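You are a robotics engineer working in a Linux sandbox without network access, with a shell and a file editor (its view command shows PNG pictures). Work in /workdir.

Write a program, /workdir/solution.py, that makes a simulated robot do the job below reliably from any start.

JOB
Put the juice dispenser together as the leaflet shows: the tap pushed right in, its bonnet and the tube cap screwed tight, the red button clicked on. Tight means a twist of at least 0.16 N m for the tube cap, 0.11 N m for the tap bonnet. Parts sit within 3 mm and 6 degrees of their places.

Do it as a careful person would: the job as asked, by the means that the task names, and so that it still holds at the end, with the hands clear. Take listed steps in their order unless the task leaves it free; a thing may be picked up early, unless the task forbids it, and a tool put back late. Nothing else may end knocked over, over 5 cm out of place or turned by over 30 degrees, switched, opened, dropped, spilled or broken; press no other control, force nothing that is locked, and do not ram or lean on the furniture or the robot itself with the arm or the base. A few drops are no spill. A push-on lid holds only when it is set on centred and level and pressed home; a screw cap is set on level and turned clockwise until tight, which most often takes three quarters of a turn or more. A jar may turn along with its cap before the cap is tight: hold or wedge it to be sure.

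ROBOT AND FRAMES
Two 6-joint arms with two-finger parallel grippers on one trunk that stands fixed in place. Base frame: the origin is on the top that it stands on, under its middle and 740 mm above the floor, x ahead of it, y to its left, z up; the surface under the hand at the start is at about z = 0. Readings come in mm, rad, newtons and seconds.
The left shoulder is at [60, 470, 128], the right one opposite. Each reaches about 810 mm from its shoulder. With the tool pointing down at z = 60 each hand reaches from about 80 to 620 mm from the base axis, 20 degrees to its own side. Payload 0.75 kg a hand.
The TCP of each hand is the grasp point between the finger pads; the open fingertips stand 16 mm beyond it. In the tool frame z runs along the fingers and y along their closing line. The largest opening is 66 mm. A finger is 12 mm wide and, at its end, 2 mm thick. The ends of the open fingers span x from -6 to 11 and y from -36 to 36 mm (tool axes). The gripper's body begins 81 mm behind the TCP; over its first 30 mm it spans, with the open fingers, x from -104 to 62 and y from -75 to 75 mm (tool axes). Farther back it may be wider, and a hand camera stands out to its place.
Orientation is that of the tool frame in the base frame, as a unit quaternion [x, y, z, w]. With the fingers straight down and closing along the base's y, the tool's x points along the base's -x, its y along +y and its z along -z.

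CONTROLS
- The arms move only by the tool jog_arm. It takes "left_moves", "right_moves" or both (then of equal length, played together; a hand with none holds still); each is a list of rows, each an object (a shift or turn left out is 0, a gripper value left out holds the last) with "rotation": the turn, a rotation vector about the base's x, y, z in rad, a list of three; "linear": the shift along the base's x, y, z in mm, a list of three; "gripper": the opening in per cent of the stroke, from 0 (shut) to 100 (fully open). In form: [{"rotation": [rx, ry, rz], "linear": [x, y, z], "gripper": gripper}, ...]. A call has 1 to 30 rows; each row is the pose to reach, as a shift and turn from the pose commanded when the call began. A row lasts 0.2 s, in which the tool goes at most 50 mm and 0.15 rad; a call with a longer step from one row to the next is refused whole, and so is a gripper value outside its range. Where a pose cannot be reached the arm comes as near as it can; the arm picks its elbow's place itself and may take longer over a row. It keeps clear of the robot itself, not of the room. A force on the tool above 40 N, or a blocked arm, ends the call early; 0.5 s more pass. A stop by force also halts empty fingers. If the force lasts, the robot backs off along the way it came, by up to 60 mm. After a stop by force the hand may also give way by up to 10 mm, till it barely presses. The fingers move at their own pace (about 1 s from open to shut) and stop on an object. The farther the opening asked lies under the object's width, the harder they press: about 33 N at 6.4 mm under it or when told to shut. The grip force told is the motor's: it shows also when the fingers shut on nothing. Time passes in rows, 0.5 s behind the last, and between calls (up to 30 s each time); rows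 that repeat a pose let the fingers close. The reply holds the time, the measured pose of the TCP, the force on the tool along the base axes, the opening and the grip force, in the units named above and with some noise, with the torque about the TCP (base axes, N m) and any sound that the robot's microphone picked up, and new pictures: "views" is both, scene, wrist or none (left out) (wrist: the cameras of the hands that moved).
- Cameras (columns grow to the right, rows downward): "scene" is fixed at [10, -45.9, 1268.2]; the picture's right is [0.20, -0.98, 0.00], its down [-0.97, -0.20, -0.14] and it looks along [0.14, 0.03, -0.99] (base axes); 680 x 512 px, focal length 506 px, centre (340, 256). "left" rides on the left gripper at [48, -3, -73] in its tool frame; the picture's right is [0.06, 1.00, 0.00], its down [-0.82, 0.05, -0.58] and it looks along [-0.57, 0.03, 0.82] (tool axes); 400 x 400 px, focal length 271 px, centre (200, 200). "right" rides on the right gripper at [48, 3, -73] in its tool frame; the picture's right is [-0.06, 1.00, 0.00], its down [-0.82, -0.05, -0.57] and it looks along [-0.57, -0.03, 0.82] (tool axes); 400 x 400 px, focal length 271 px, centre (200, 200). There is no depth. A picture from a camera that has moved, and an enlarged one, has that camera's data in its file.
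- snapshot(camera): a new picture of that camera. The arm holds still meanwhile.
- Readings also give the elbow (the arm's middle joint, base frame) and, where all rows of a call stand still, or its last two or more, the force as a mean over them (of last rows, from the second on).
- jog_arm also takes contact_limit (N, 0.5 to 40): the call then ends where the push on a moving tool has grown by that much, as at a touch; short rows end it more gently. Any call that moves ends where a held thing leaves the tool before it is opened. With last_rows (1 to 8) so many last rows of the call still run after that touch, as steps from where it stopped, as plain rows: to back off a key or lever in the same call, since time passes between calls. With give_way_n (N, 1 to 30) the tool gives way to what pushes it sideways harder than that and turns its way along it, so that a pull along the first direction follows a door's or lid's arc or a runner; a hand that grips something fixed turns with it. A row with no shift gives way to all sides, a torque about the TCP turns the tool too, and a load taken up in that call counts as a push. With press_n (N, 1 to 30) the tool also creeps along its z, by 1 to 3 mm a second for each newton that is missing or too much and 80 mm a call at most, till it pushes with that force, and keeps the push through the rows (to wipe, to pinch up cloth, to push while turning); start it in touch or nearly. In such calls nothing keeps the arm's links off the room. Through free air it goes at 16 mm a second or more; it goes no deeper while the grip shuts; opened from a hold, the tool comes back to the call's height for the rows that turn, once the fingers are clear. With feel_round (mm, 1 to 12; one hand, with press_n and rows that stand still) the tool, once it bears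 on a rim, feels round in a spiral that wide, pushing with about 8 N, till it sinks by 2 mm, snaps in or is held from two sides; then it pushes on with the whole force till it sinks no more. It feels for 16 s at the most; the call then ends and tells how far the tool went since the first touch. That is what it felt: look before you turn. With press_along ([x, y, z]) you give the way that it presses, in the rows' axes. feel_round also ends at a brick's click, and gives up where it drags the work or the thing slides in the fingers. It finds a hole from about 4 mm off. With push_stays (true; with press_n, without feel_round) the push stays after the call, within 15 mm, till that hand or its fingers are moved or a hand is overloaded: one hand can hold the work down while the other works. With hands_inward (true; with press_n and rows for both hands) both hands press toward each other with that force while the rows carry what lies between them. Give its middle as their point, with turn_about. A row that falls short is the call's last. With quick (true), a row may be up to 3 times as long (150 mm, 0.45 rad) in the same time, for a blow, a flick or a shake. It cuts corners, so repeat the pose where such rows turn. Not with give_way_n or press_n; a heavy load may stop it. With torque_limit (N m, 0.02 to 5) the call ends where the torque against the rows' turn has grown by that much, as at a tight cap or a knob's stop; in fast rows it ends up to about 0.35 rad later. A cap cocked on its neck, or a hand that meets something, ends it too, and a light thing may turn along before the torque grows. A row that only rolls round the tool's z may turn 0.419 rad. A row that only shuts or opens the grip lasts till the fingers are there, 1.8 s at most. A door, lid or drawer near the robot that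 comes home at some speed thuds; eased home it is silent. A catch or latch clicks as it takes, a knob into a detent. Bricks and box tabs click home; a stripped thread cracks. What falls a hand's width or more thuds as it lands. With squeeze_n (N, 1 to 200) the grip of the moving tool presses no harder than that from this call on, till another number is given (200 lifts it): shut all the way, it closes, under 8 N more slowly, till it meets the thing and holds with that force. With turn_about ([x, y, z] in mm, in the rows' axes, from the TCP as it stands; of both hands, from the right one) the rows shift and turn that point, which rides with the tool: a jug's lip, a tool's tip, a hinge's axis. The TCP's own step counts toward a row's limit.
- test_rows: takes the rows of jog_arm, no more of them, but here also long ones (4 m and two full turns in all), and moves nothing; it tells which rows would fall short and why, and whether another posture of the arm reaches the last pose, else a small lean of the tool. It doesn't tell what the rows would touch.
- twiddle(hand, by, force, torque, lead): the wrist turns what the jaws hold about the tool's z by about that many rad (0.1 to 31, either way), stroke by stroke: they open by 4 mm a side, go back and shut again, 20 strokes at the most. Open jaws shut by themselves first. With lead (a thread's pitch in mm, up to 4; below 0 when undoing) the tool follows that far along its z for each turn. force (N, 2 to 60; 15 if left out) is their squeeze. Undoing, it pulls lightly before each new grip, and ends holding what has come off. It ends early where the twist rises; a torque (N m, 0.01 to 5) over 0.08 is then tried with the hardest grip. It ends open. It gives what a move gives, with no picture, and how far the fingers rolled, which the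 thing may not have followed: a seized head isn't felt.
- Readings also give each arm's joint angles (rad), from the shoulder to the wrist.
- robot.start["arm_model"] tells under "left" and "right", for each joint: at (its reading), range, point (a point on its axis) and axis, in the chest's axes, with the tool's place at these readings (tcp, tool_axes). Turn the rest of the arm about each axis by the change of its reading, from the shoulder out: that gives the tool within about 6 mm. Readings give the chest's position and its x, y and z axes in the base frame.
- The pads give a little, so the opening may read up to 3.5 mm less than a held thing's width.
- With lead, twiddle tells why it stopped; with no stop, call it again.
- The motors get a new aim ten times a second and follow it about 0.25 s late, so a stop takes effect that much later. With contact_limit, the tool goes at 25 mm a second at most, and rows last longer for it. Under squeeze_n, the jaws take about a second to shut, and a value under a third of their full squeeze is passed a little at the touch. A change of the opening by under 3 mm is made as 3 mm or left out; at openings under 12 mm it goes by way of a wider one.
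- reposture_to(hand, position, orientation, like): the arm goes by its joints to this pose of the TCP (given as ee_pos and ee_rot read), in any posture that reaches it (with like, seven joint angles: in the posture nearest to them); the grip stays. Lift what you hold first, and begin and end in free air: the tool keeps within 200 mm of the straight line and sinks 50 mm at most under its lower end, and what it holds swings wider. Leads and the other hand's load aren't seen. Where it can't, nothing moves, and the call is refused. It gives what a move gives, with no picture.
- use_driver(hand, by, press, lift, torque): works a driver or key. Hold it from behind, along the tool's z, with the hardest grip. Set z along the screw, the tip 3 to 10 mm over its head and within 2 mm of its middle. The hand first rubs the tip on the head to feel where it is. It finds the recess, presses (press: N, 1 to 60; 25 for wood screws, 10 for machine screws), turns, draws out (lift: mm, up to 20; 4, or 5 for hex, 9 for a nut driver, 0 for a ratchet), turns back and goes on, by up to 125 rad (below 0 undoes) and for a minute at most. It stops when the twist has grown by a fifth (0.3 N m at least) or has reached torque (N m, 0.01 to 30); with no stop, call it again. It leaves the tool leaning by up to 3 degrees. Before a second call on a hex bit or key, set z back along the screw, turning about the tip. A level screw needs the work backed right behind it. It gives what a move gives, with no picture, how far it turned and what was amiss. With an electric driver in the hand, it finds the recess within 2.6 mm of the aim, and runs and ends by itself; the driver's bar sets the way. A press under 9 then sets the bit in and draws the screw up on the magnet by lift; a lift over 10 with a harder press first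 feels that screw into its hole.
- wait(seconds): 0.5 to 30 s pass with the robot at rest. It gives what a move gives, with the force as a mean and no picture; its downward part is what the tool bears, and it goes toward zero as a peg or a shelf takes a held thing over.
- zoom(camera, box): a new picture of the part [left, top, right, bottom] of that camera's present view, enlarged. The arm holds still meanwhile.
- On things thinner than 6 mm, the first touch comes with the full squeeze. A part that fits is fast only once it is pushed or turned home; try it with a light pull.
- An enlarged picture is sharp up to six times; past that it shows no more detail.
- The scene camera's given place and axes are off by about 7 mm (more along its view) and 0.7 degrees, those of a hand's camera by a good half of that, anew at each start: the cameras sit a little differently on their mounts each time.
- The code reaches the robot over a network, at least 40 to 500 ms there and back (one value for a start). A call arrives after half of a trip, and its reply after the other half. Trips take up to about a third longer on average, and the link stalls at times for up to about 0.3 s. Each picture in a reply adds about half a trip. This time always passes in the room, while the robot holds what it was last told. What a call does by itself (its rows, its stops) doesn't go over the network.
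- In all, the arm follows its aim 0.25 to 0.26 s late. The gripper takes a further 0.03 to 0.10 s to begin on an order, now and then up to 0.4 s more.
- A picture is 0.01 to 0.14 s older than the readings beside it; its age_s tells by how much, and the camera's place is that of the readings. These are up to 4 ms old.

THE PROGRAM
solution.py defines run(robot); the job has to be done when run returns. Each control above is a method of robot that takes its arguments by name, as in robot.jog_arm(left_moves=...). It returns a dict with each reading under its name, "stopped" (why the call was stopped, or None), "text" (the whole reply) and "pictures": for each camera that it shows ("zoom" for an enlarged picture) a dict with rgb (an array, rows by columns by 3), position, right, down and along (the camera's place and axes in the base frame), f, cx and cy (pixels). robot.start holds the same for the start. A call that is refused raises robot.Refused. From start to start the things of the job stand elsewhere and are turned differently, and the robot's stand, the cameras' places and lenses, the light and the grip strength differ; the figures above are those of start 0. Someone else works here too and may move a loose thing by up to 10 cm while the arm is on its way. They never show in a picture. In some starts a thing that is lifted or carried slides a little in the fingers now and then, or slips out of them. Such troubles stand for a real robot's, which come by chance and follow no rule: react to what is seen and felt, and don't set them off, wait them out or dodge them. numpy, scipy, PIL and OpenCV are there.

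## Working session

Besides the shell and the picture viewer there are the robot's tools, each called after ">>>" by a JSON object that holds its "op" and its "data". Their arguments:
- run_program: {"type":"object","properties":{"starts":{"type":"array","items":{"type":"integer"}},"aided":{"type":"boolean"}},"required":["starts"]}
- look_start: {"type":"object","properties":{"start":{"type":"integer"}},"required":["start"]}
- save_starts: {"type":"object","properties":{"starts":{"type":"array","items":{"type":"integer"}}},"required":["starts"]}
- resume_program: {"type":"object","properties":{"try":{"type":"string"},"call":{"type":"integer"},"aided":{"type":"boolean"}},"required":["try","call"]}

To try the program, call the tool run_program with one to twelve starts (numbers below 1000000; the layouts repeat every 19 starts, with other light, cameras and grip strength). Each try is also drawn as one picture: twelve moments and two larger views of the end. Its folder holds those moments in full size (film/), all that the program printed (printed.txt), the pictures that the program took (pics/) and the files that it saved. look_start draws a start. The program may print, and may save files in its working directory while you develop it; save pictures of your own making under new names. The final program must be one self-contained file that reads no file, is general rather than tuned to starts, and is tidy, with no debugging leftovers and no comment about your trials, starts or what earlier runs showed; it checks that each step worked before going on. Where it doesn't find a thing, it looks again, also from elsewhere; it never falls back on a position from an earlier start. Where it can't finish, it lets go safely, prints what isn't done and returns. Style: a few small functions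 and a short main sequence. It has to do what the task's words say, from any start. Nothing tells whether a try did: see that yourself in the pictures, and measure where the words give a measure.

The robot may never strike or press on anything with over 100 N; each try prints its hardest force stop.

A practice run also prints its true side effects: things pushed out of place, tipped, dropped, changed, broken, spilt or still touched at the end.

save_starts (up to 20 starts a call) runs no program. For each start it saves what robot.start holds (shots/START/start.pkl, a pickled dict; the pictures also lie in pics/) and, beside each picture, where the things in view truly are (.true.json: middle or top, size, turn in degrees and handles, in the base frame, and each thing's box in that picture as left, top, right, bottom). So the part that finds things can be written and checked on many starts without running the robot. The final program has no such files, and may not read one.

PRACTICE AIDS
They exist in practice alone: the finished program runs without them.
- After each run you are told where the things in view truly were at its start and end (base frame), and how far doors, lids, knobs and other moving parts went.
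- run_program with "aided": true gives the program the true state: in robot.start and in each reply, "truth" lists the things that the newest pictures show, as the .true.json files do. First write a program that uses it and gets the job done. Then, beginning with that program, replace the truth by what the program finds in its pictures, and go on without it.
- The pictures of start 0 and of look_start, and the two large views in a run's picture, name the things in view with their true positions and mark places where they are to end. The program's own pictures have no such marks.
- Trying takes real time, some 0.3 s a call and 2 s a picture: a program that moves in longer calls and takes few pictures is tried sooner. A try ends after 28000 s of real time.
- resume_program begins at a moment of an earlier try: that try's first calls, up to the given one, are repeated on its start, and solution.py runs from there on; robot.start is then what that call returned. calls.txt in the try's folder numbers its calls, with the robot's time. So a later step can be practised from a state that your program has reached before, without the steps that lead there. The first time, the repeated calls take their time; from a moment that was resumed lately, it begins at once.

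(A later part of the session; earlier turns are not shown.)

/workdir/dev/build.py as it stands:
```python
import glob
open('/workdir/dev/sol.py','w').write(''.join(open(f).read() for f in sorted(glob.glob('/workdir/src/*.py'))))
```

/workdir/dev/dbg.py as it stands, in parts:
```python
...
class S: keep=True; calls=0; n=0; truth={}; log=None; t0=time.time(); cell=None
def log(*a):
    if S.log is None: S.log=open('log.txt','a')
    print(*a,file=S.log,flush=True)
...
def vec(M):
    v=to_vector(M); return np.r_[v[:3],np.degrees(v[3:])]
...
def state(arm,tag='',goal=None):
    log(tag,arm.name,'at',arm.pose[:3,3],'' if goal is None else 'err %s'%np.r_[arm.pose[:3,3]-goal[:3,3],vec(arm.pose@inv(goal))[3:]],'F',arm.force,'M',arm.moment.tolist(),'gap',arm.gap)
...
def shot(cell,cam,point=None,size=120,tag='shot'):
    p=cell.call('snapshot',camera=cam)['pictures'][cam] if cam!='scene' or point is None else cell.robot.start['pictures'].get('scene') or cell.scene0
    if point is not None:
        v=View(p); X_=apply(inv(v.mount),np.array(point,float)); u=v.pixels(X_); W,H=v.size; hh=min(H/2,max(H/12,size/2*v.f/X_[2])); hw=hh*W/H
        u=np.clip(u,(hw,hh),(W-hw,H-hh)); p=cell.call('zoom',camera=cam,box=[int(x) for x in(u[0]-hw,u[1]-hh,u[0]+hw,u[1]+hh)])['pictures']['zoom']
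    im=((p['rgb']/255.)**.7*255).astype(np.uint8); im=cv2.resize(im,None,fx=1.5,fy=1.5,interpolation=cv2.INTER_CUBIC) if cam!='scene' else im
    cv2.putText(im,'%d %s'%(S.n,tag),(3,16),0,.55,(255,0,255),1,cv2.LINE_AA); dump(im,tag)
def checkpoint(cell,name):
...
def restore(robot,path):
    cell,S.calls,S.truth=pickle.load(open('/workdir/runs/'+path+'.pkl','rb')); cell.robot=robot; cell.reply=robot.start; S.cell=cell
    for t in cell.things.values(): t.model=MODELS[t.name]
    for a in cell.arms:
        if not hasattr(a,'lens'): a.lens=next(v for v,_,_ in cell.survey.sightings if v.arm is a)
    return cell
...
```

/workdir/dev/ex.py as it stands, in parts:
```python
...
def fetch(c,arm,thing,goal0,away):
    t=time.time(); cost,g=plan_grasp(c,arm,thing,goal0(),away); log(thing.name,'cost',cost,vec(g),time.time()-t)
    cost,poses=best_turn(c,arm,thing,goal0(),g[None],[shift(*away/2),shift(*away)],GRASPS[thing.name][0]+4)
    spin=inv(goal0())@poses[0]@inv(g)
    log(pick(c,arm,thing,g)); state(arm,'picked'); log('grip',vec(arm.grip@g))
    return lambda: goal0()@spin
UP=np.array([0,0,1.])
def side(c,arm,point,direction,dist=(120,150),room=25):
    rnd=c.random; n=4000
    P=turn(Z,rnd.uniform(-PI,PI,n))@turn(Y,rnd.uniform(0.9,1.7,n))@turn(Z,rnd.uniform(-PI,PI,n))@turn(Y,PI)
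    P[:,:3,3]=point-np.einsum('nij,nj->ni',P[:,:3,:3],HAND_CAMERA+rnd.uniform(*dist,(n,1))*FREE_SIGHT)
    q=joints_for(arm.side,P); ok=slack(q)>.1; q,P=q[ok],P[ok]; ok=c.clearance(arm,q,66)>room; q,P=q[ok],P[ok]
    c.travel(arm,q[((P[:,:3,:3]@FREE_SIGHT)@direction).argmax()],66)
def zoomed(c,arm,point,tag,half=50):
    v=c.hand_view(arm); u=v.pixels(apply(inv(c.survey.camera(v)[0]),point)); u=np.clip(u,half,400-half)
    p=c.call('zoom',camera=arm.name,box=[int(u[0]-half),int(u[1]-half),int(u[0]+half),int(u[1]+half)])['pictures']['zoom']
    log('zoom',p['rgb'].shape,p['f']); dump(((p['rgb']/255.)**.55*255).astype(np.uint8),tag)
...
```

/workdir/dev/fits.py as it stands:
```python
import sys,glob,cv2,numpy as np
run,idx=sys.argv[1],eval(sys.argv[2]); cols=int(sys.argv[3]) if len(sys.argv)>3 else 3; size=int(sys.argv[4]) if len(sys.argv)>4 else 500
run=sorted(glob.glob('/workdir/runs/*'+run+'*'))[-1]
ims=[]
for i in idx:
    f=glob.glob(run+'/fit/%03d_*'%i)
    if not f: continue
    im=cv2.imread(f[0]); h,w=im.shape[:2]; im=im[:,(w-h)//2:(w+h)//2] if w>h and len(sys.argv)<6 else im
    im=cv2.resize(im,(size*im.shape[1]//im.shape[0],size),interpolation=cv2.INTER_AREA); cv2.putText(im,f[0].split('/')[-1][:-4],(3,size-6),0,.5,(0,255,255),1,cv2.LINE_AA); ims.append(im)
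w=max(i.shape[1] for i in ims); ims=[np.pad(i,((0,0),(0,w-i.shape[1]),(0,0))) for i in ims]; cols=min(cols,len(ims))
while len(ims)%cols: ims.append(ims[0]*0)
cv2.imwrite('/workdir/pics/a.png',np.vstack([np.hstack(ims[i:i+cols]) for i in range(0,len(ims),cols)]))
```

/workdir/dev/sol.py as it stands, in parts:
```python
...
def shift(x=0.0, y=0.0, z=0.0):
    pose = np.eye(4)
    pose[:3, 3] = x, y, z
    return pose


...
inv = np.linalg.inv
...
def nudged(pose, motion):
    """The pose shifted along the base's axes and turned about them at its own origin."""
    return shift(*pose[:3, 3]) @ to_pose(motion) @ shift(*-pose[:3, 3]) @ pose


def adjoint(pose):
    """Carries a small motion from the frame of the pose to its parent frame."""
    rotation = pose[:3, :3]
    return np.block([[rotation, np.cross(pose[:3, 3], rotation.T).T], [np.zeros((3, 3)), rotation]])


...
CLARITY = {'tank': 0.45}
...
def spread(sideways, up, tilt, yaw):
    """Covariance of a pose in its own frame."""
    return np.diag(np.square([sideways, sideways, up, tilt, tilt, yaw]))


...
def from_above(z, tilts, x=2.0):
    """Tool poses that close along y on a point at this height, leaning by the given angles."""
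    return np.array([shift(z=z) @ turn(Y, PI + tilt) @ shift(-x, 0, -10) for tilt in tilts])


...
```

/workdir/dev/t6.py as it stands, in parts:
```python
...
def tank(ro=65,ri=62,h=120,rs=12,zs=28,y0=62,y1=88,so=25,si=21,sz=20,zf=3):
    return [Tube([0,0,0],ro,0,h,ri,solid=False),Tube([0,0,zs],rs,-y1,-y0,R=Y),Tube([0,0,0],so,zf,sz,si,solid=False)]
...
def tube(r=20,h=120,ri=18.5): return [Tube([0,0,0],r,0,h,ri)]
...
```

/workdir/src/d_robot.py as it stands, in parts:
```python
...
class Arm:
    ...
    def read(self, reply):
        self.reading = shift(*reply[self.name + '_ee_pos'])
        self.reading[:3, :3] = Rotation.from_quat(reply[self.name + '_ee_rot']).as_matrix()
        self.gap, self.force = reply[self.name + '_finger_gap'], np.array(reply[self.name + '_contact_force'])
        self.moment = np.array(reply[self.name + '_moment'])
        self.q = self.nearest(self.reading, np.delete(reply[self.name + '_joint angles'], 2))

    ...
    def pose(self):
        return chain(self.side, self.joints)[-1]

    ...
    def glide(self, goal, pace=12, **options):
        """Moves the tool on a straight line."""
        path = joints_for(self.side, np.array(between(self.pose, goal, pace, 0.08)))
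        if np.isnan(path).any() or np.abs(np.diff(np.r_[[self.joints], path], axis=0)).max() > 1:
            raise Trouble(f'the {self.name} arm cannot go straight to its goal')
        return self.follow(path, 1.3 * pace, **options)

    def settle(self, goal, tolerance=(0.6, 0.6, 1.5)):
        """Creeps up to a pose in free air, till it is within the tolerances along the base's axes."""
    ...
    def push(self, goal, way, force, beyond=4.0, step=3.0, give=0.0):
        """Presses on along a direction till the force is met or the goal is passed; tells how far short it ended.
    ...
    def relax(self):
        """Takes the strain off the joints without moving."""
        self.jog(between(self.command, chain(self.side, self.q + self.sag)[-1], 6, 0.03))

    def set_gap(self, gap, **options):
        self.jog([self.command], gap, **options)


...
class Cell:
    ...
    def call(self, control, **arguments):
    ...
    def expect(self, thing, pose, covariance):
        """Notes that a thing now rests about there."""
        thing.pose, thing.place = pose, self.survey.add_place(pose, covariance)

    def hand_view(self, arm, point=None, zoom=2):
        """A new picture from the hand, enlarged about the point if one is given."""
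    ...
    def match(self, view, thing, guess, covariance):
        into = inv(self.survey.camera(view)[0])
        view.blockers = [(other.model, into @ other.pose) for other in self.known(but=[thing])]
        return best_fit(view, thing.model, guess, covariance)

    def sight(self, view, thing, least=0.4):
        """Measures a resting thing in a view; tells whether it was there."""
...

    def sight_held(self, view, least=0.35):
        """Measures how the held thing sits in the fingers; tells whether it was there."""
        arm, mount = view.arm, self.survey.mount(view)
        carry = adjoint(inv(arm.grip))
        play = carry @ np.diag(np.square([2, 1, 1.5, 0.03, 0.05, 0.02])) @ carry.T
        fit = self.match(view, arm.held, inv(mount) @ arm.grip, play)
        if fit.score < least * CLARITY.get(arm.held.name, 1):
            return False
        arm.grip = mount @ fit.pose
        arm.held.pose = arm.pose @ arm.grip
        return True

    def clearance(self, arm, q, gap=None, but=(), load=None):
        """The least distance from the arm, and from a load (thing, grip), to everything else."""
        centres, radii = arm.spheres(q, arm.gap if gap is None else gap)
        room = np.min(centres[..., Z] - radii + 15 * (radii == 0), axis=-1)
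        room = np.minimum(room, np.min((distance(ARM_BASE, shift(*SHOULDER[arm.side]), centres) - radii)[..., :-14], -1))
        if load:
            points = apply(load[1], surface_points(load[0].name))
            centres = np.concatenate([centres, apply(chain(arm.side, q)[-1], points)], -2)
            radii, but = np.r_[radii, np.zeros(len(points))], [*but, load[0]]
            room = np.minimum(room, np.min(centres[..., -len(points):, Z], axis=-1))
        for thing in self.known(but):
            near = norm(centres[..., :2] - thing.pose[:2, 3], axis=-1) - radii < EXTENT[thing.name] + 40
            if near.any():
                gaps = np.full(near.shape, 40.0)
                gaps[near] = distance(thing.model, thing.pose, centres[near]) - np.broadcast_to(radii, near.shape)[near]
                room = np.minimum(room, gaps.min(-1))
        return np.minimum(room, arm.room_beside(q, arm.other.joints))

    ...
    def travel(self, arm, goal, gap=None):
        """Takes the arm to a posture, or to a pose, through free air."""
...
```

View /workdir/pics/a.png

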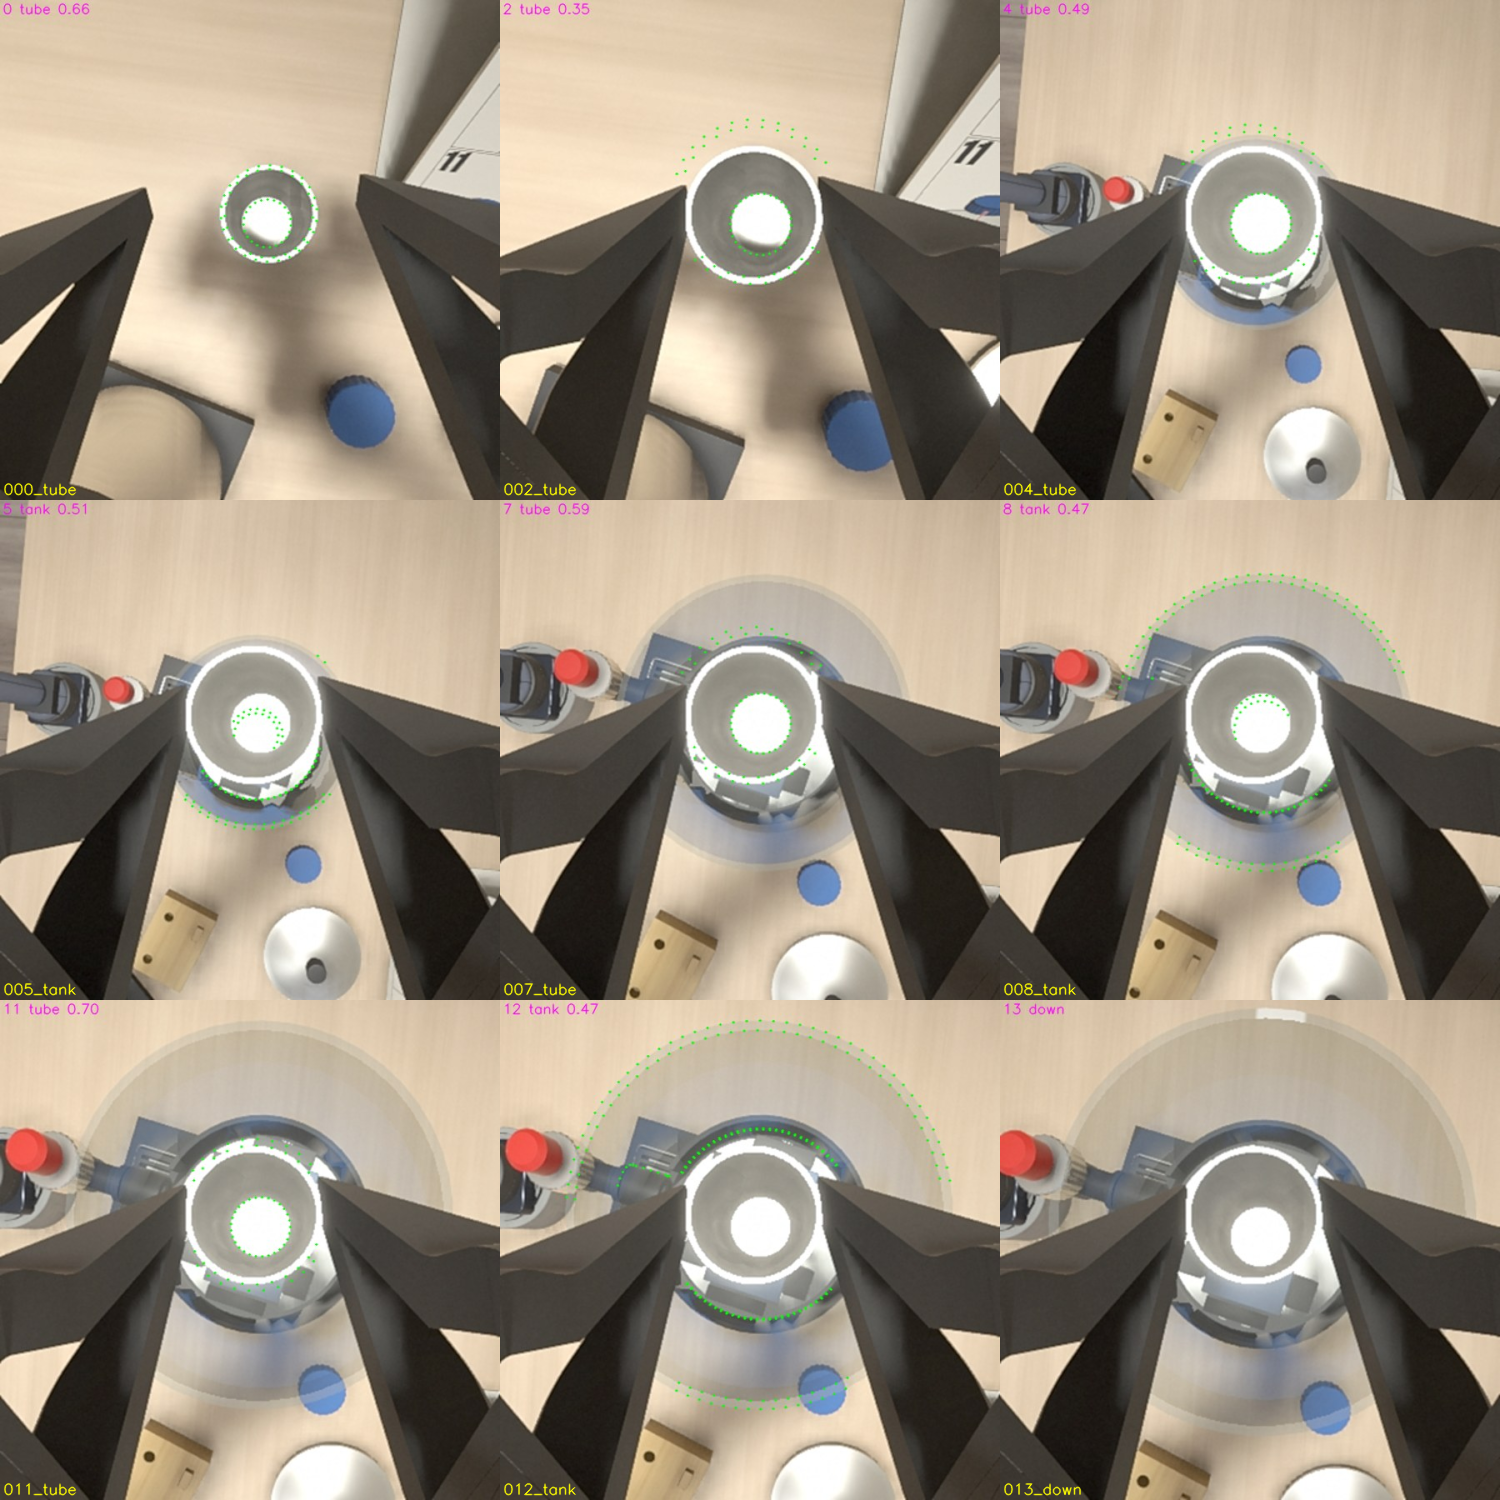

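```bash
cd /workdir; cat > solution.py <<'E'
import sys; sys.path.insert(0,'/workdir/dev')
from ex import *
def tr(c):
    c.call('snapshot',camera='right'); t=S.truth; return ' | '.join('%s %s %s yaw %s tilt %s'%(n,t[n]['centre'],t[n]['foot_top_z'],t[n]['yaw'],t[n]['tilt']) for n in('cap','tube','tank'))
def run(robot):
    c=restore(robot,'053_start16/tubedown'); T=c.things; L,R=c.arms; tank=T['tank']; tube=T['tube']; st=T['stand']; cap=T['cap']
    g=R.pose; log(R.push(g,-UP,18,10,2)); state(R,'pushed',g); log(tr(c)); R.relax()
    R.set_gap(50); R.held=None; c.expect(tube,tank.pose@shift(z=3),spread(1,2,.02,.02)); R.glide(shift(z=45)@R.pose); log(tr(c))
    v=c.hand_view(R); c.sight(v,tube); log('tube in tank',vec(inv(tank.pose)@tube.pose)); checkpoint(c,'tube')
    GRASPS['cap']=(48.6,from_above(9,[0],0),ROUND)
    goal0=lambda: tube.pose@shift(z=114)
    goal=fetch(c,R,cap,goal0,np.array([0,0,25.]))
    tool=lambda d,b=0: shift(z=d)@goal()@inv(R.grip)@shift(-b)
    c.travel(R,tool(25,25))
    for d,b in((25,25),(14,15)):
        R.glide(tool(d,b)); v=c.hand_view(R); c.sight_held(v); c.sight(v,tube); c.sight(v,tank)
    R.glide(tool(12)); R.settle(tool(9),(.5,.5,1)); state(R,'hover',tool(9)); log(tr(c))
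    R.glide(tool(0),pace=3,free=False); state(R,'down',tool(0)); log(tr(c))
    for k in range(3): R.jog([nudged(R.command,np.r_[0,0,-2,0,0,0])]*3); state(R,'lower',tool(0)); log(tr(c))
    checkpoint(c,'capset')
E
```

```text
(no output)
```

>>> {"op": "resume_program", "data": {"try": "runs/053_start16", "call": 699, "aided": true}}

```text
start 16: the program ran to its end; ended at 1297 s after 56 calls; force stops 0; side effects: jd tube cap is still touched; picture: runs/054_start16/film.png
truly, at the start (base frame, mm): dispenser stand middle [215.0, -18.0, 74.0], turned -103.0 degrees; drip pan middle [481.0, 12.0, 8.0], turned -77.0 degrees; drip grid middle [195.0, 154.0, 11.0], turned 150.0 degrees; cooling block middle [174.0, 347.0, 11.0], turned -171.0 degrees; juice tank middle [375.0, 314.0, 60.0], turned -27.0 degrees; tap body middle [367.0, -488.0, 12.0], turned 29.0 degrees; valve plunger middle [135.0, -342.0, 35.0], turned -112.0 degrees; ice tube middle [467.0, -103.0, 60.0], turned -118.0 degrees; tank lid middle [360.0, -320.0, 24.0], turned -101.0 degrees; tap bonnet middle [168.0, -184.0, 8.0], turned 80.0 degrees; tap button middle [185.0, -425.0, 8.0], turned -87.0 degrees; tube cap middle [336.0, -194.0, 8.0], turned -1.0 degrees; tap holder middle [167.0, -317.0, 14.0], turned -112.0 degrees; leaflet middle [565.0, -388.0, 133.0], turned -90.0 degrees
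truly, at the end (base frame, mm): dispenser stand middle [215.0, -19.0, 74.0], turned -103.0 degrees; drip pan middle [141.0, 0.0, 14.0], turned -103.0 degrees; drip grid middle [141.0, -1.0, 21.0], turned 77.0 degrees; cooling block middle [259.0, -29.0, 123.0], turned -103.0 degrees; juice tank middle [247.0, -32.0, 200.0], turned -103.0 degrees; tap body middle [161.0, -8.0, 155.0], turned -103.0 degrees; ice tube middle [263.0, -54.0, 204.0], turned -16.0 degrees; tank lid middle [360.0, -320.0, 24.0], turned -101.0 degrees; tap bonnet middle [138.0, -5.0, 179.0], turned 0.0 degrees; tap button middle [137.0, -6.0, 200.0], turned 99.0 degrees; tube cap middle [255.0, -31.0, 255.0], turned -101.0 degrees; tap holder middle [167.0, -316.0, 14.0], turned -112.0 degrees
checkpoint tube 717
checkpoint capset 755
```

```bash
cd /workdir; cat runs/054_start16/log.txt | cut -c1-260;  python3 dev/fits.py 054 "range(10)" 3 500
```

```text
-1.478951968420347
pushed right at [260.5 -37.7 266.7] err [-0.  -0.1 -1.5  1.  -0.5 -0.5] F [ 0.2 -1.1 18.5] M [0.04, 0.25, 0.01] gap 38.5
cap [336.0, -194.0, 8.0] [0.0, 16.0] yaw -1.0 tilt 0 | tube [257.0, -26.0, 217.0] [155.0, 278.0] yaw -32.0 tilt 3 | tank [248.0, -27.0, 195.0] [135.0, 255.0] yaw -103.0 tilt 0
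cap [336.0, -194.0, 8.0] [0.0, 16.0] yaw -1.0 tilt 0 | tube [264.0, -49.0, 201.0] [135.0, 268.0] yaw -18.0 tilt 23 | tank [248.0, -28.0, 195.0] [135.0, 255.0] yaw -103.0 tilt 0
  fit 0 right tube score 0.08 n 90 surprise 0.7 moved [-0.7  0.1  0.4  0.2  0.5  0. ] vs truth [ -8.5  17.   -2.8   1.2   1.5 -84.3]
tube in tank [-0.  0.  3.  0. -0.  0.]
CHECKPOINT tube call 717
cap cost inf [  0.   -0.   19.  -76.1 163.1   0. ] 0.0505366325378418
  slow route 1.1s 3
  fit 1 right cap score 0.65 n 97 surprise 0.6 moved [-0.2 -0.9 -0.  -0.   0.   0. ] vs truth [ 2.6 -2.8 -0.   0.   0.   0. ]
  fit 2 right cap score 0.61 n 123 surprise 0.3 moved [-0.1 -0.1  0.   0.  -0.1  0. ] vs truth [ 2.5 -2.8  0.   0.  -0.1  0. ]
  fit 3 right cap score 0.60 n 111 surprise 1.1 moved [ 1.5  0.6  0.6 -0.3 -1.2  0. ] vs truth [ 2.7 -3.1 -0.7 -0.1 -1.4 -0.1]
True
picked right at [ 339.5 -196.6   57.5]  F [-0.3  0.1 -3.6] M [0.08, -0.13, 0.02] gap 46.8
grip [-0.8 -0.2  0.3  1.1 -0.6 -0.1]
  fit 4 right cap score 0.66 n 112 surprise 0.7 moved [-0.3 -0.4 -0.3  0.9  0.4 -0. ] vs truth [ 2.7  2.6 -0.7  0.4  1.1 -0.6]
  fit 5 right tube score 0.40 n 144 surprise 1.4 moved [ 1.4 -0.2  0.  -0.9 -0.3  0. ] vs truth [ -8.5  14.8  -3.3  -0.3   1.6 -84.3]
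  fit 6 right tank score 0.38 n 197 surprise 1.1 moved [ 0.8  0.3  0.  -0.   0.  -0. ] vs truth [ 0.8  2.1 -0.3 -0.2  1.1  0.7]
  fit 7 right cap score 0.60 n 111 surprise 0.8 moved [-0.5 -0.1 -0.2  0.5 -1.1  0. ] vs truth [ 2.9  2.9 -1.3 -0.4  0.7 -0.2]
  fit 8 right tube score 0.32 n 133 surprise 0.9 moved [ 0.1  0.4  0.1 -0.2 -0.1  0. ] vs truth [ -8.1  15.4  -3.2  -0.5   1.7 -84.3]
  fit 9 right tank score 0.33 n 252 surprise 1.3 moved [ 0.6  0.8  0.   0.1 -0.1 -0. ] vs truth [ 0.8  2.7 -0.3 -0.1  0.9  0.7]
hover right at [263.3 -37.7 282.4] err [ 0.1 -2.5  2.1 -0.3 -0.  -0.2] F [-3.1 -2.6 -5.4] M [0.21, -0.11, -0.02] gap 46.8
cap [261.0, -35.0, 273.0] [263.0, 284.0] yaw -102.0 tilt 3 | tube [264.0, -51.0, 203.0] [136.0, 269.0] yaw -18.0 tilt 25 | tank [247.0, -29.0, 197.0] [135.0, 259.0] yaw -103.0 tilt 2
down right at [259.9 -34.  268.9] err [-3.3  1.3 -2.4 -0.3  0.7  0.5] F [ 5.9 14.   9.2] M [-0.16, 0.02, 0.04] gap 46.8
cap [257.0, -31.0, 259.0] [249.0, 269.0] yaw -102.0 tilt 3 | tube [264.0, -53.0, 204.0] [138.0, 270.0] yaw -17.0 tilt 26 | tank [247.0, -31.0, 198.0] [135.0, 262.0] yaw -103.0 tilt 3
lower right at [258.9 -34.4 268.2] err [-4.3  0.9 -3.1 -0.1  0.5  0.8] F [ 5.7 13.5 10. ] M [-0.17, 0.01, 0.04] gap 46.8
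cap [257.0, -31.0, 258.0] [248.0, 268.0] yaw -101.0 tilt 3 | tube [263.0, -54.0, 204.0] [138.0, 270.0] yaw -17.0 tilt 27 | tank [247.0, -31.0, 199.0] [135.0, 263.0] yaw -103.0 tilt 4
lower right at [258.4 -34.1 266.2] err [-4.8  1.2 -5.1 -0.1  0.5  0.8] F [ 5.5 14.3 10.4] M [-0.19, 0.01, -0.02] gap 46.8
cap [256.0, -31.0, 256.0] [246.0, 266.0] yaw -101.0 tilt 3 | tube [263.0, -54.0, 204.0] [138.0, 270.0] yaw -16.0 tilt 27 | tank [247.0, -31.0, 199.0] [135.0, 264.0] yaw -103.0 tilt 4
lower right at [257.5 -34.  265. ] err [-5.7  1.3 -6.3 -0.1  0.4  0.9] F [ 5.  13.3  8.9] M [-0.21, -0.01, 0.01] gap 46.8
cap [255.0, -31.0, 255.0] [245.0, 264.0] yaw -101.0 tilt 3 | tube [263.0, -54.0, 204.0] [139.0, 270.0] yaw -16.0 tilt 28 | tank [247.0, -32.0, 200.0] [135.0, 265.0] yaw -103.0 tilt 5
CHECKPOINT capset call 755
```

View /workdir/pics/a.png

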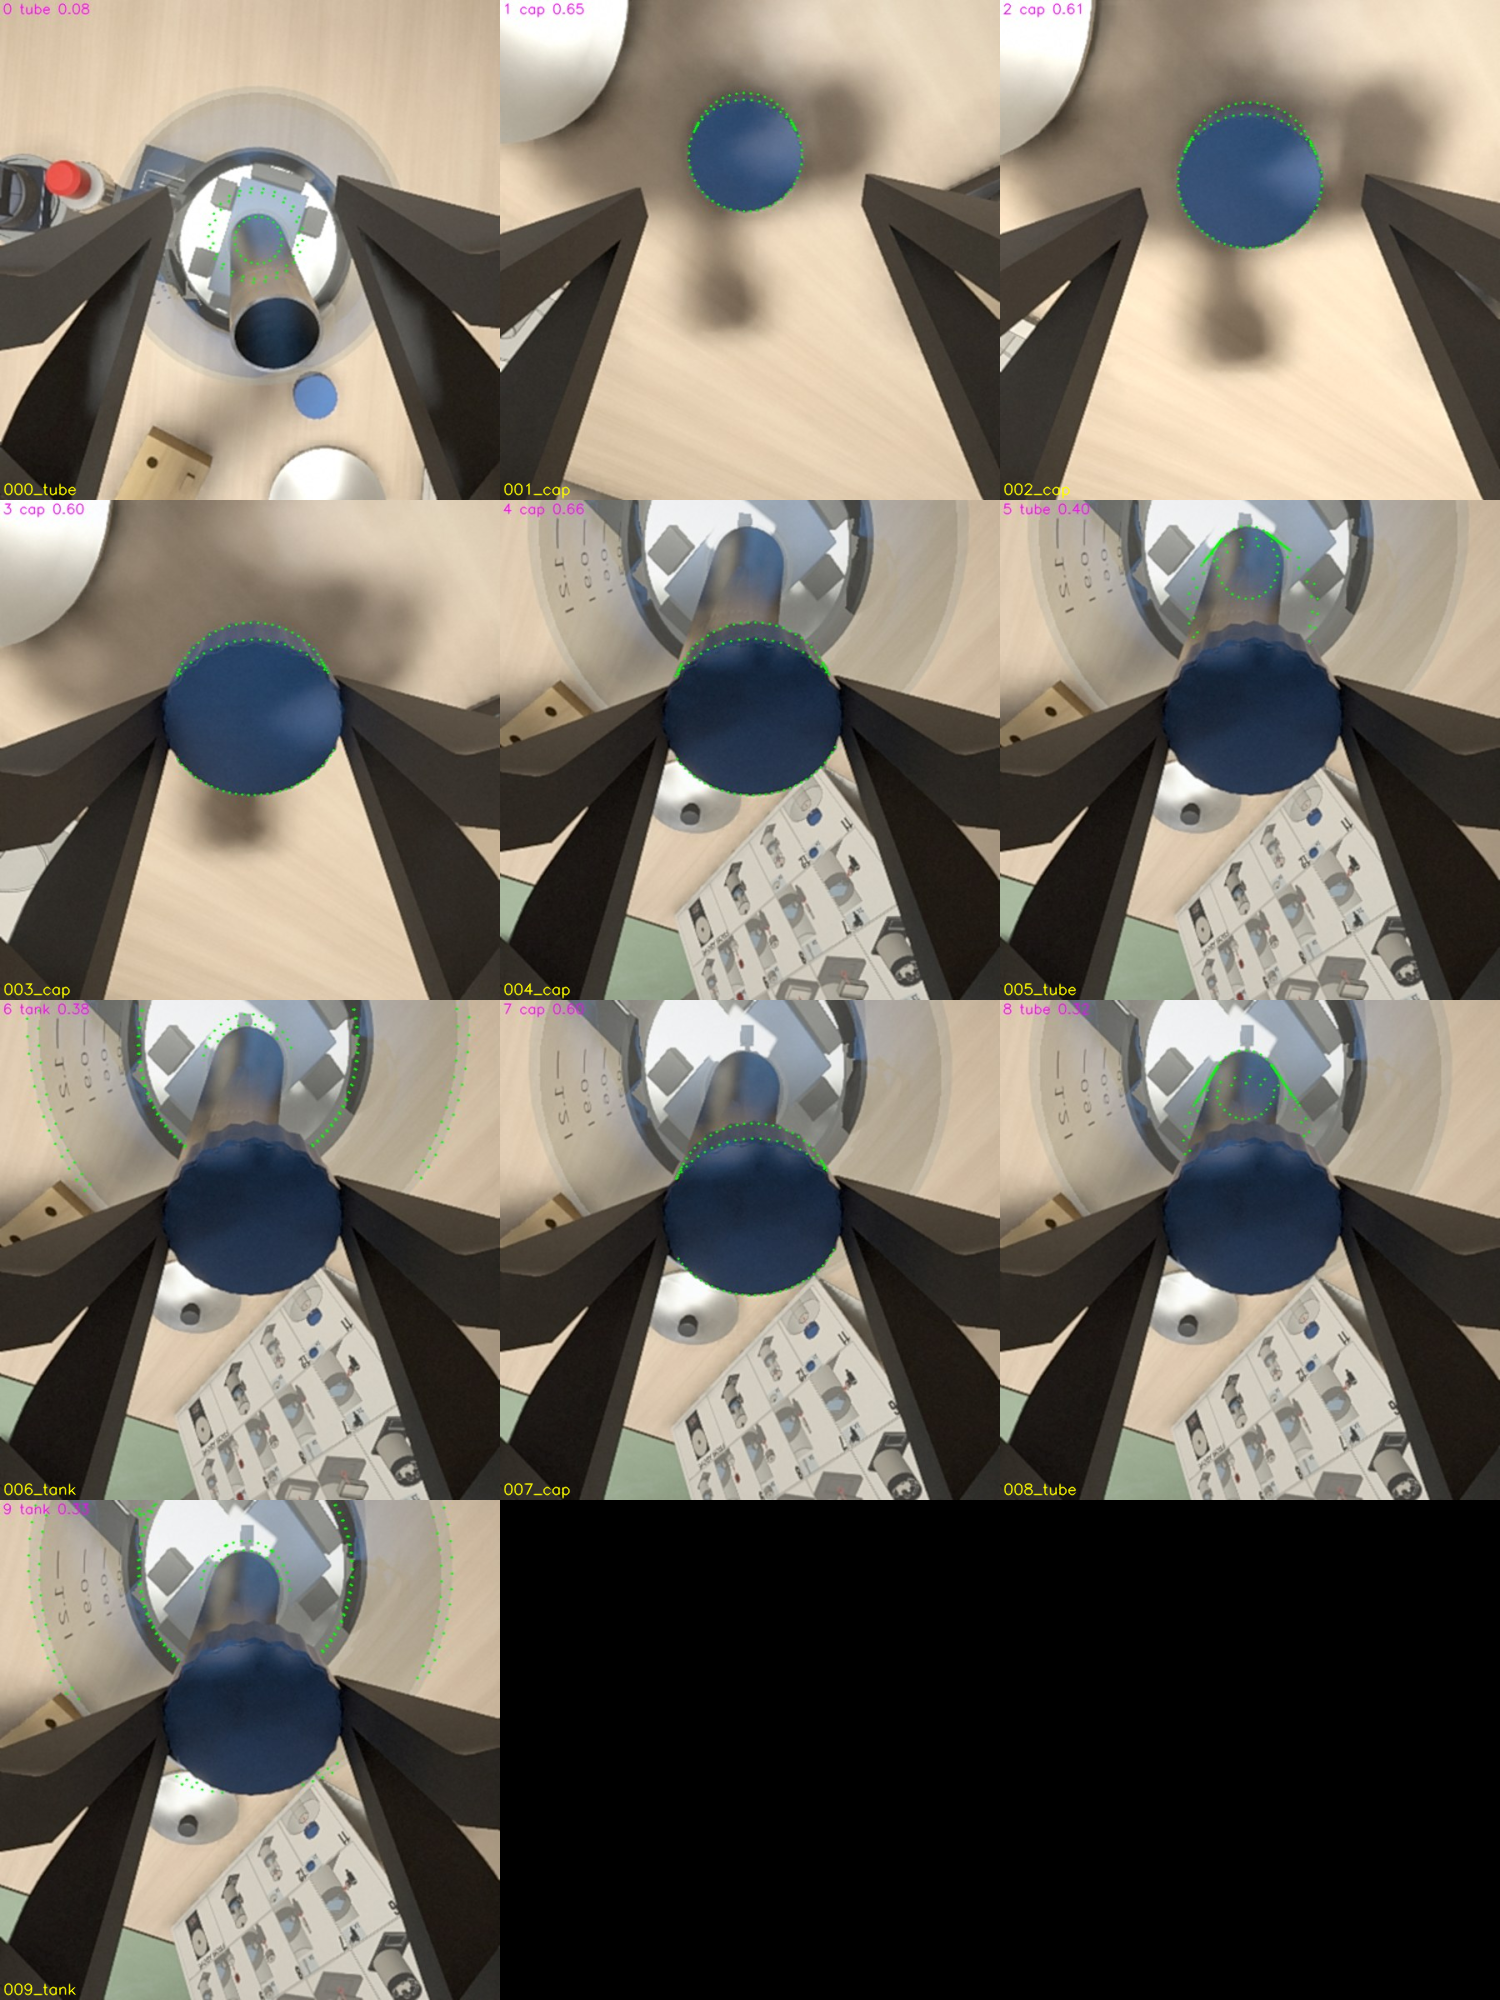

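```bash
cd /workdir; cat > solution.py <<'E'
import sys; sys.path.insert(0,'/workdir/dev')
from ex import *
def tr(c):
    c.call('snapshot',camera='right'); t=S.truth; return ' | '.join('%s %s %s yaw %s tilt %s'%(n,t[n]['centre'],t[n]['foot_top_z'],t[n]['yaw'],t[n]['tilt']) for n in('tube','tank'))
def run(robot):
    c=restore(robot,'053_start16/tubedown'); T=c.things; L,R=c.arms; tank=T['tank']; tube=T['tube']; st=T['stand']; cap=T['cap']
    log(tr(c)); state(R,'start'); shot(c,'right',tag='start')
    for k in range(2): R.jog([nudged(R.command,np.r_[0,0,-2,0,0,0])]*3); state(R,'lower'); log(tr(c))
    R.relax(); R.glide(shift(z=40)@R.pose); log(tr(c))
    side(c,L,tank.pose[:3,3]+(0,0,40),np.array([0,-1,-.5]),(170,200),15); shot(c,'left',tag='side'); zoomed(c,L,tank.pose[:3,3]+(0,0,30),'foot',70)
E
```

```text
(no output)
```

>>> {"op": "resume_program", "data": {"try": "runs/053_start16", "call": 699, "aided": true}}

```text
start 16: the program ran to its end; ended at 1239 s after 13 calls; force stops 0; side effects: jd tube is still touched; picture: runs/055_start16/film.png
truly, at the start (base frame, mm): dispenser stand middle [215.0, -18.0, 74.0], turned -103.0 degrees; drip pan middle [481.0, 12.0, 8.0], turned -77.0 degrees; drip grid middle [195.0, 154.0, 11.0], turned 150.0 degrees; cooling block middle [174.0, 347.0, 11.0], turned -171.0 degrees; juice tank middle [375.0, 314.0, 60.0], turned -27.0 degrees; tap body middle [367.0, -488.0, 12.0], turned 29.0 degrees; valve plunger middle [135.0, -342.0, 35.0], turned -112.0 degrees; ice tube middle [467.0, -103.0, 60.0], turned -118.0 degrees; tank lid middle [360.0, -320.0, 24.0], turned -101.0 degrees; tap bonnet middle [168.0, -184.0, 8.0], turned 80.0 degrees; tap button middle [185.0, -425.0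, 8.0], turned -87.0 degrees; tube cap middle [336.0, -194.0, 8.0], turned -1.0 degrees; tap holder middle [167.0, -317.0, 14.0], turned -112.0 degrees; leaflet middle [565.0, -388.0, 133.0], turned -90.0 degrees
truly, at the end (base frame, mm): dispenser stand middle [215.0, -19.0, 74.0], turned -103.0 degrees; drip pan middle [141.0, 0.0, 14.0], turned -103.0 degrees; drip grid middle [141.0, -1.0, 21.0], turned 77.0 degrees; cooling block middle [259.0, -29.0, 123.0], turned -103.0 degrees; juice tank middle [248.0, -27.0, 195.0], turned -103.0 degrees; tap body middle [161.0, -8.0, 150.0], turned -103.0 degrees; ice tube middle [255.0, -24.0, 256.0], turned -32.0 degrees; tank lid middle [360.0, -320.0, 24.0], turned -101.0 degrees; tap bonnet middle [139.0, -3.0, 174.0], turned 0.0 degrees; tap button middle [138.0, -2.0, 196.0], turned 99.0 degrees; tube cap middle [336.0, -194.0, 8.0], turned -1.0 degrees; tap holder middle [167.0, -316.0, 14.0], turned -112.0 degrees
```

```bash
cd /workdir; cat runs/055_start16/log.txt | cut -c1-260;  python3 dev/fits.py 055 "range(10)" 3 600
```

```text
tube [256.0, -26.0, 217.0] [156.0, 278.0] yaw -32.0 tilt 2 | tank [248.0, -28.0, 195.0] [135.0, 255.0] yaw -103.0 tilt 0
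start right at [260.5 -37.7 268.1]  F [2.9 3.8 9.2] M [-0.19, 0.1, 0.11] gap 38.4
lower right at [259.6 -37.4 267.5]  F [ 3.5  3.4 10.3] M [-0.21, 0.26, 0.1] gap 38.5
tube [256.0, -26.0, 217.0] [156.0, 278.0] yaw -32.0 tilt 2 | tank [248.0, -28.0, 195.0] [135.0, 255.0] yaw -103.0 tilt 0
lower right at [259.4 -38.1 267.4]  F [ 3.7  3.3 11.6] M [-0.23, 0.26, 0.16] gap 38.5
tube [256.0, -26.0, 217.0] [156.0, 278.0] yaw -32.0 tilt 2 | tank [248.0, -28.0, 195.0] [135.0, 255.0] yaw -103.0 tilt 0
tube [255.0, -24.0, 256.0] [195.0, 317.0] yaw -32.0 tilt 2 | tank [248.0, -27.0, 195.0] [135.0, 255.0] yaw -103.0 tilt 0
zoom (400, 400, 3) 774.2
```

View /workdir/pics/a.png

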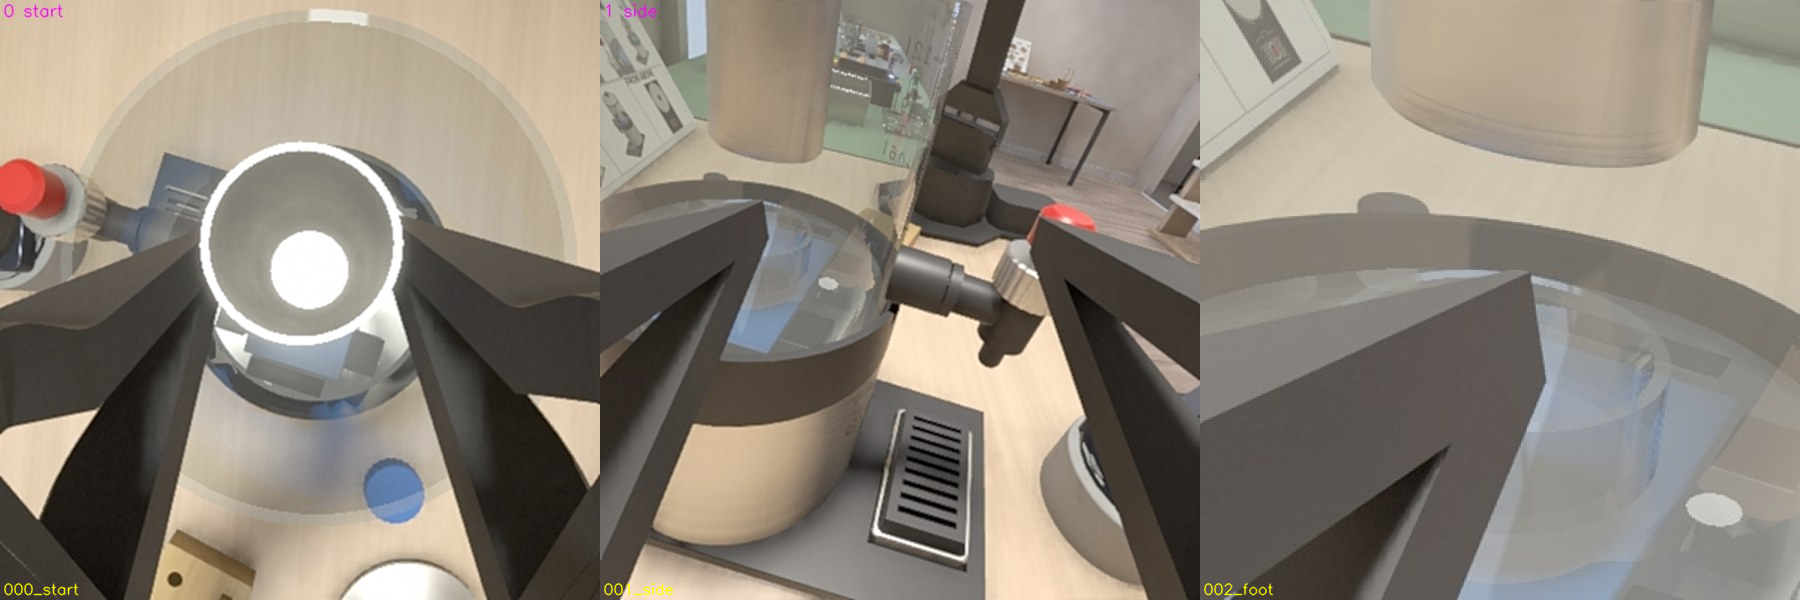

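```bash
cd /workdir; python3 - <<'E'
import re
p='src/d_robot.py'; s=open(p).read()
old=s[s.index("    def sight_held("):s.index("    def clearance(")]
new='''    def sight_held(self, view, least=0.35):
        """Measures how the held thing sits in the fingers, where it may have slid down; tells whether it was there."""
        arm, mount = view.arm, self.survey.mount(view)
        carry = adjoint(inv(arm.grip))
        play = carry @ np.diag(np.square([2, 1, 2, 0.03, 0.05, 0.02])) @ carry.T
        down = -arm.pose[Z, :3] * (1, 0, 1)
        fits = [self.match(view, arm.held, inv(mount) @ shift(*slid * down) @ arm.grip, play) for slid in (0, 6, 12, 18)]
        fit = max(fits, key=lambda fit: fit.score - 0.03 * fits.index(fit))
        if fit.score < least * CLARITY.get(arm.held.name, 1):
            return False
        arm.grip = mount @ fit.pose
        arm.held.pose = arm.pose @ arm.grip
        return True

'''
open(p,'w').write(s.replace(old,new))
E
cd dev; python3 build.py; cd ..; cat > solution.py <<'E'
import sys; sys.path.insert(0,'/workdir/dev')
from ex import *
def tr(c):
    c.call('snapshot',camera='right'); t=S.truth; return ' | '.join('%s %s %s yaw %s tilt %s'%(n,t[n]['centre'],t[n]['foot_top_z'],t[n]['yaw'],t[n]['tilt']) for n in('cap','tube','tank'))
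def run(robot):
    c=restore(robot,'052_start16/button'); T=c.things; L,R=c.arms; tank=T['tank']; tube=T['tube']; st=T['stand']; cap=T['cap']
    c.expect(tank,st.pose@shift(z=135),spread(1.2,.3,.001,.04))
    goal0=lambda: tank.pose@shift(z=3)
    goal=fetch(c,R,tube,goal0,np.array([0,0,135.]))
    tool=lambda d,e=(0,0): shift(e[0],e[1],d)@goal()@inv(R.grip)
    c.travel(R,tool(132)); v=c.hand_view(R); c.sight_held(v); c.sight(v,tank); c.sight(v,st); log(tr(c))
    for d in 60,26:
        R.glide(tool(d+3),pace=10); R.settle(tool(d),(1,1,1.5)); state(R,'hover',tool(d)); v=c.hand_view(R); c.sight_held(v); c.sight(v,tank); log(tr(c))
    for e in (0,0),(1.5,0),(-1.5,0),(0,1.5),(0,-1.5):
        R.settle(tool(21,e),(.5,.5,1.5)); log(tr(c))
        R.glide(tool(8,e),pace=3,free=False); state(R,'down',tool(0)); log(tr(c))
        if R.pose[2,3]<tool(13)[2,3]: break
        R.glide(tool(24,e),pace=4)
    R.glide(tool(0,e),pace=3,free=False); state(R,'down',tool(0)); log(tr(c))
    log(R.push(tool(0,e),-UP,14,5,2)); state(R,'pushed',tool(0)); log(tr(c)); R.relax()
    R.set_gap(50); R.held=None; c.expect(tube,tank.pose@shift(z=3),spread(1,2,.02,.02)); R.glide(shift(z=45)@R.pose); log(tr(c))
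    v=c.hand_view(R); assert c.sight(v,tube); log('tube in tank',vec(inv(tank.pose)@tube.pose)); checkpoint(c,'tube')
E
```

```text
(no output)
```

>>> {"op": "resume_program", "data": {"try": "runs/052_start16", "call": 656, "aided": true}}

```text
start 16: the program ran to its end; ended at 1226 s after 45 calls; force stops 0; side effects: none; picture: runs/056_start16/film.png
truly, at the start (base frame, mm): dispenser stand middle [215.0, -18.0, 74.0], turned -103.0 degrees; drip pan middle [481.0, 12.0, 8.0], turned -77.0 degrees; drip grid middle [195.0, 154.0, 11.0], turned 150.0 degrees; cooling block middle [174.0, 347.0, 11.0], turned -171.0 degrees; juice tank middle [375.0, 314.0, 60.0], turned -27.0 degrees; tap body middle [367.0, -488.0, 12.0], turned 29.0 degrees; valve plunger middle [135.0, -342.0, 35.0], turned -112.0 degrees; ice tube middle [467.0, -103.0, 60.0], turned -118.0 degrees; tank lid middle [360.0, -320.0, 24.0], turned -101.0 degrees; tap bonnet middle [168.0, -184.0, 8.0], turned 80.0 degrees; tap button middle [185.0, -425.0, 8.0], turned -87.0 degrees; tube cap middle [336.0, -194.0, 8.0], turned -1.0 degrees; tap holder middle [167.0, -317.0, 14.0], turned -112.0 degrees; leaflet middle [565.0, -388.0, 133.0], turned -90.0 degrees
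truly, at the end (base frame, mm): dispenser stand middle [215.0, -19.0, 74.0], turned -103.0 degrees; drip pan middle [141.0, 0.0, 14.0], turned -103.0 degrees; drip grid middle [141.0, -1.0, 21.0], turned 77.0 degrees; cooling block middle [259.0, -29.0, 123.0], turned -103.0 degrees; juice tank middle [248.0, -27.0, 195.0], turned -103.0 degrees; tap body middle [161.0, -8.0, 150.0], turned -103.0 degrees; ice tube middle [260.0, -30.0, 199.0], turned -33.0 degrees; tank lid middle [360.0, -320.0, 24.0], turned -101.0 degrees; tap bonnet middle [139.0, -3.0, 174.0], turned 0.0 degrees; tap button middle [139.0, -2.0, 196.0], turned 99.0 degrees; tube cap middle [336.0, -194.0, 8.0], turned -1.0 degrees; tap holder middle [167.0, -316.0, 14.0], turned -112.0 degrees
checkpoint tube 701
```

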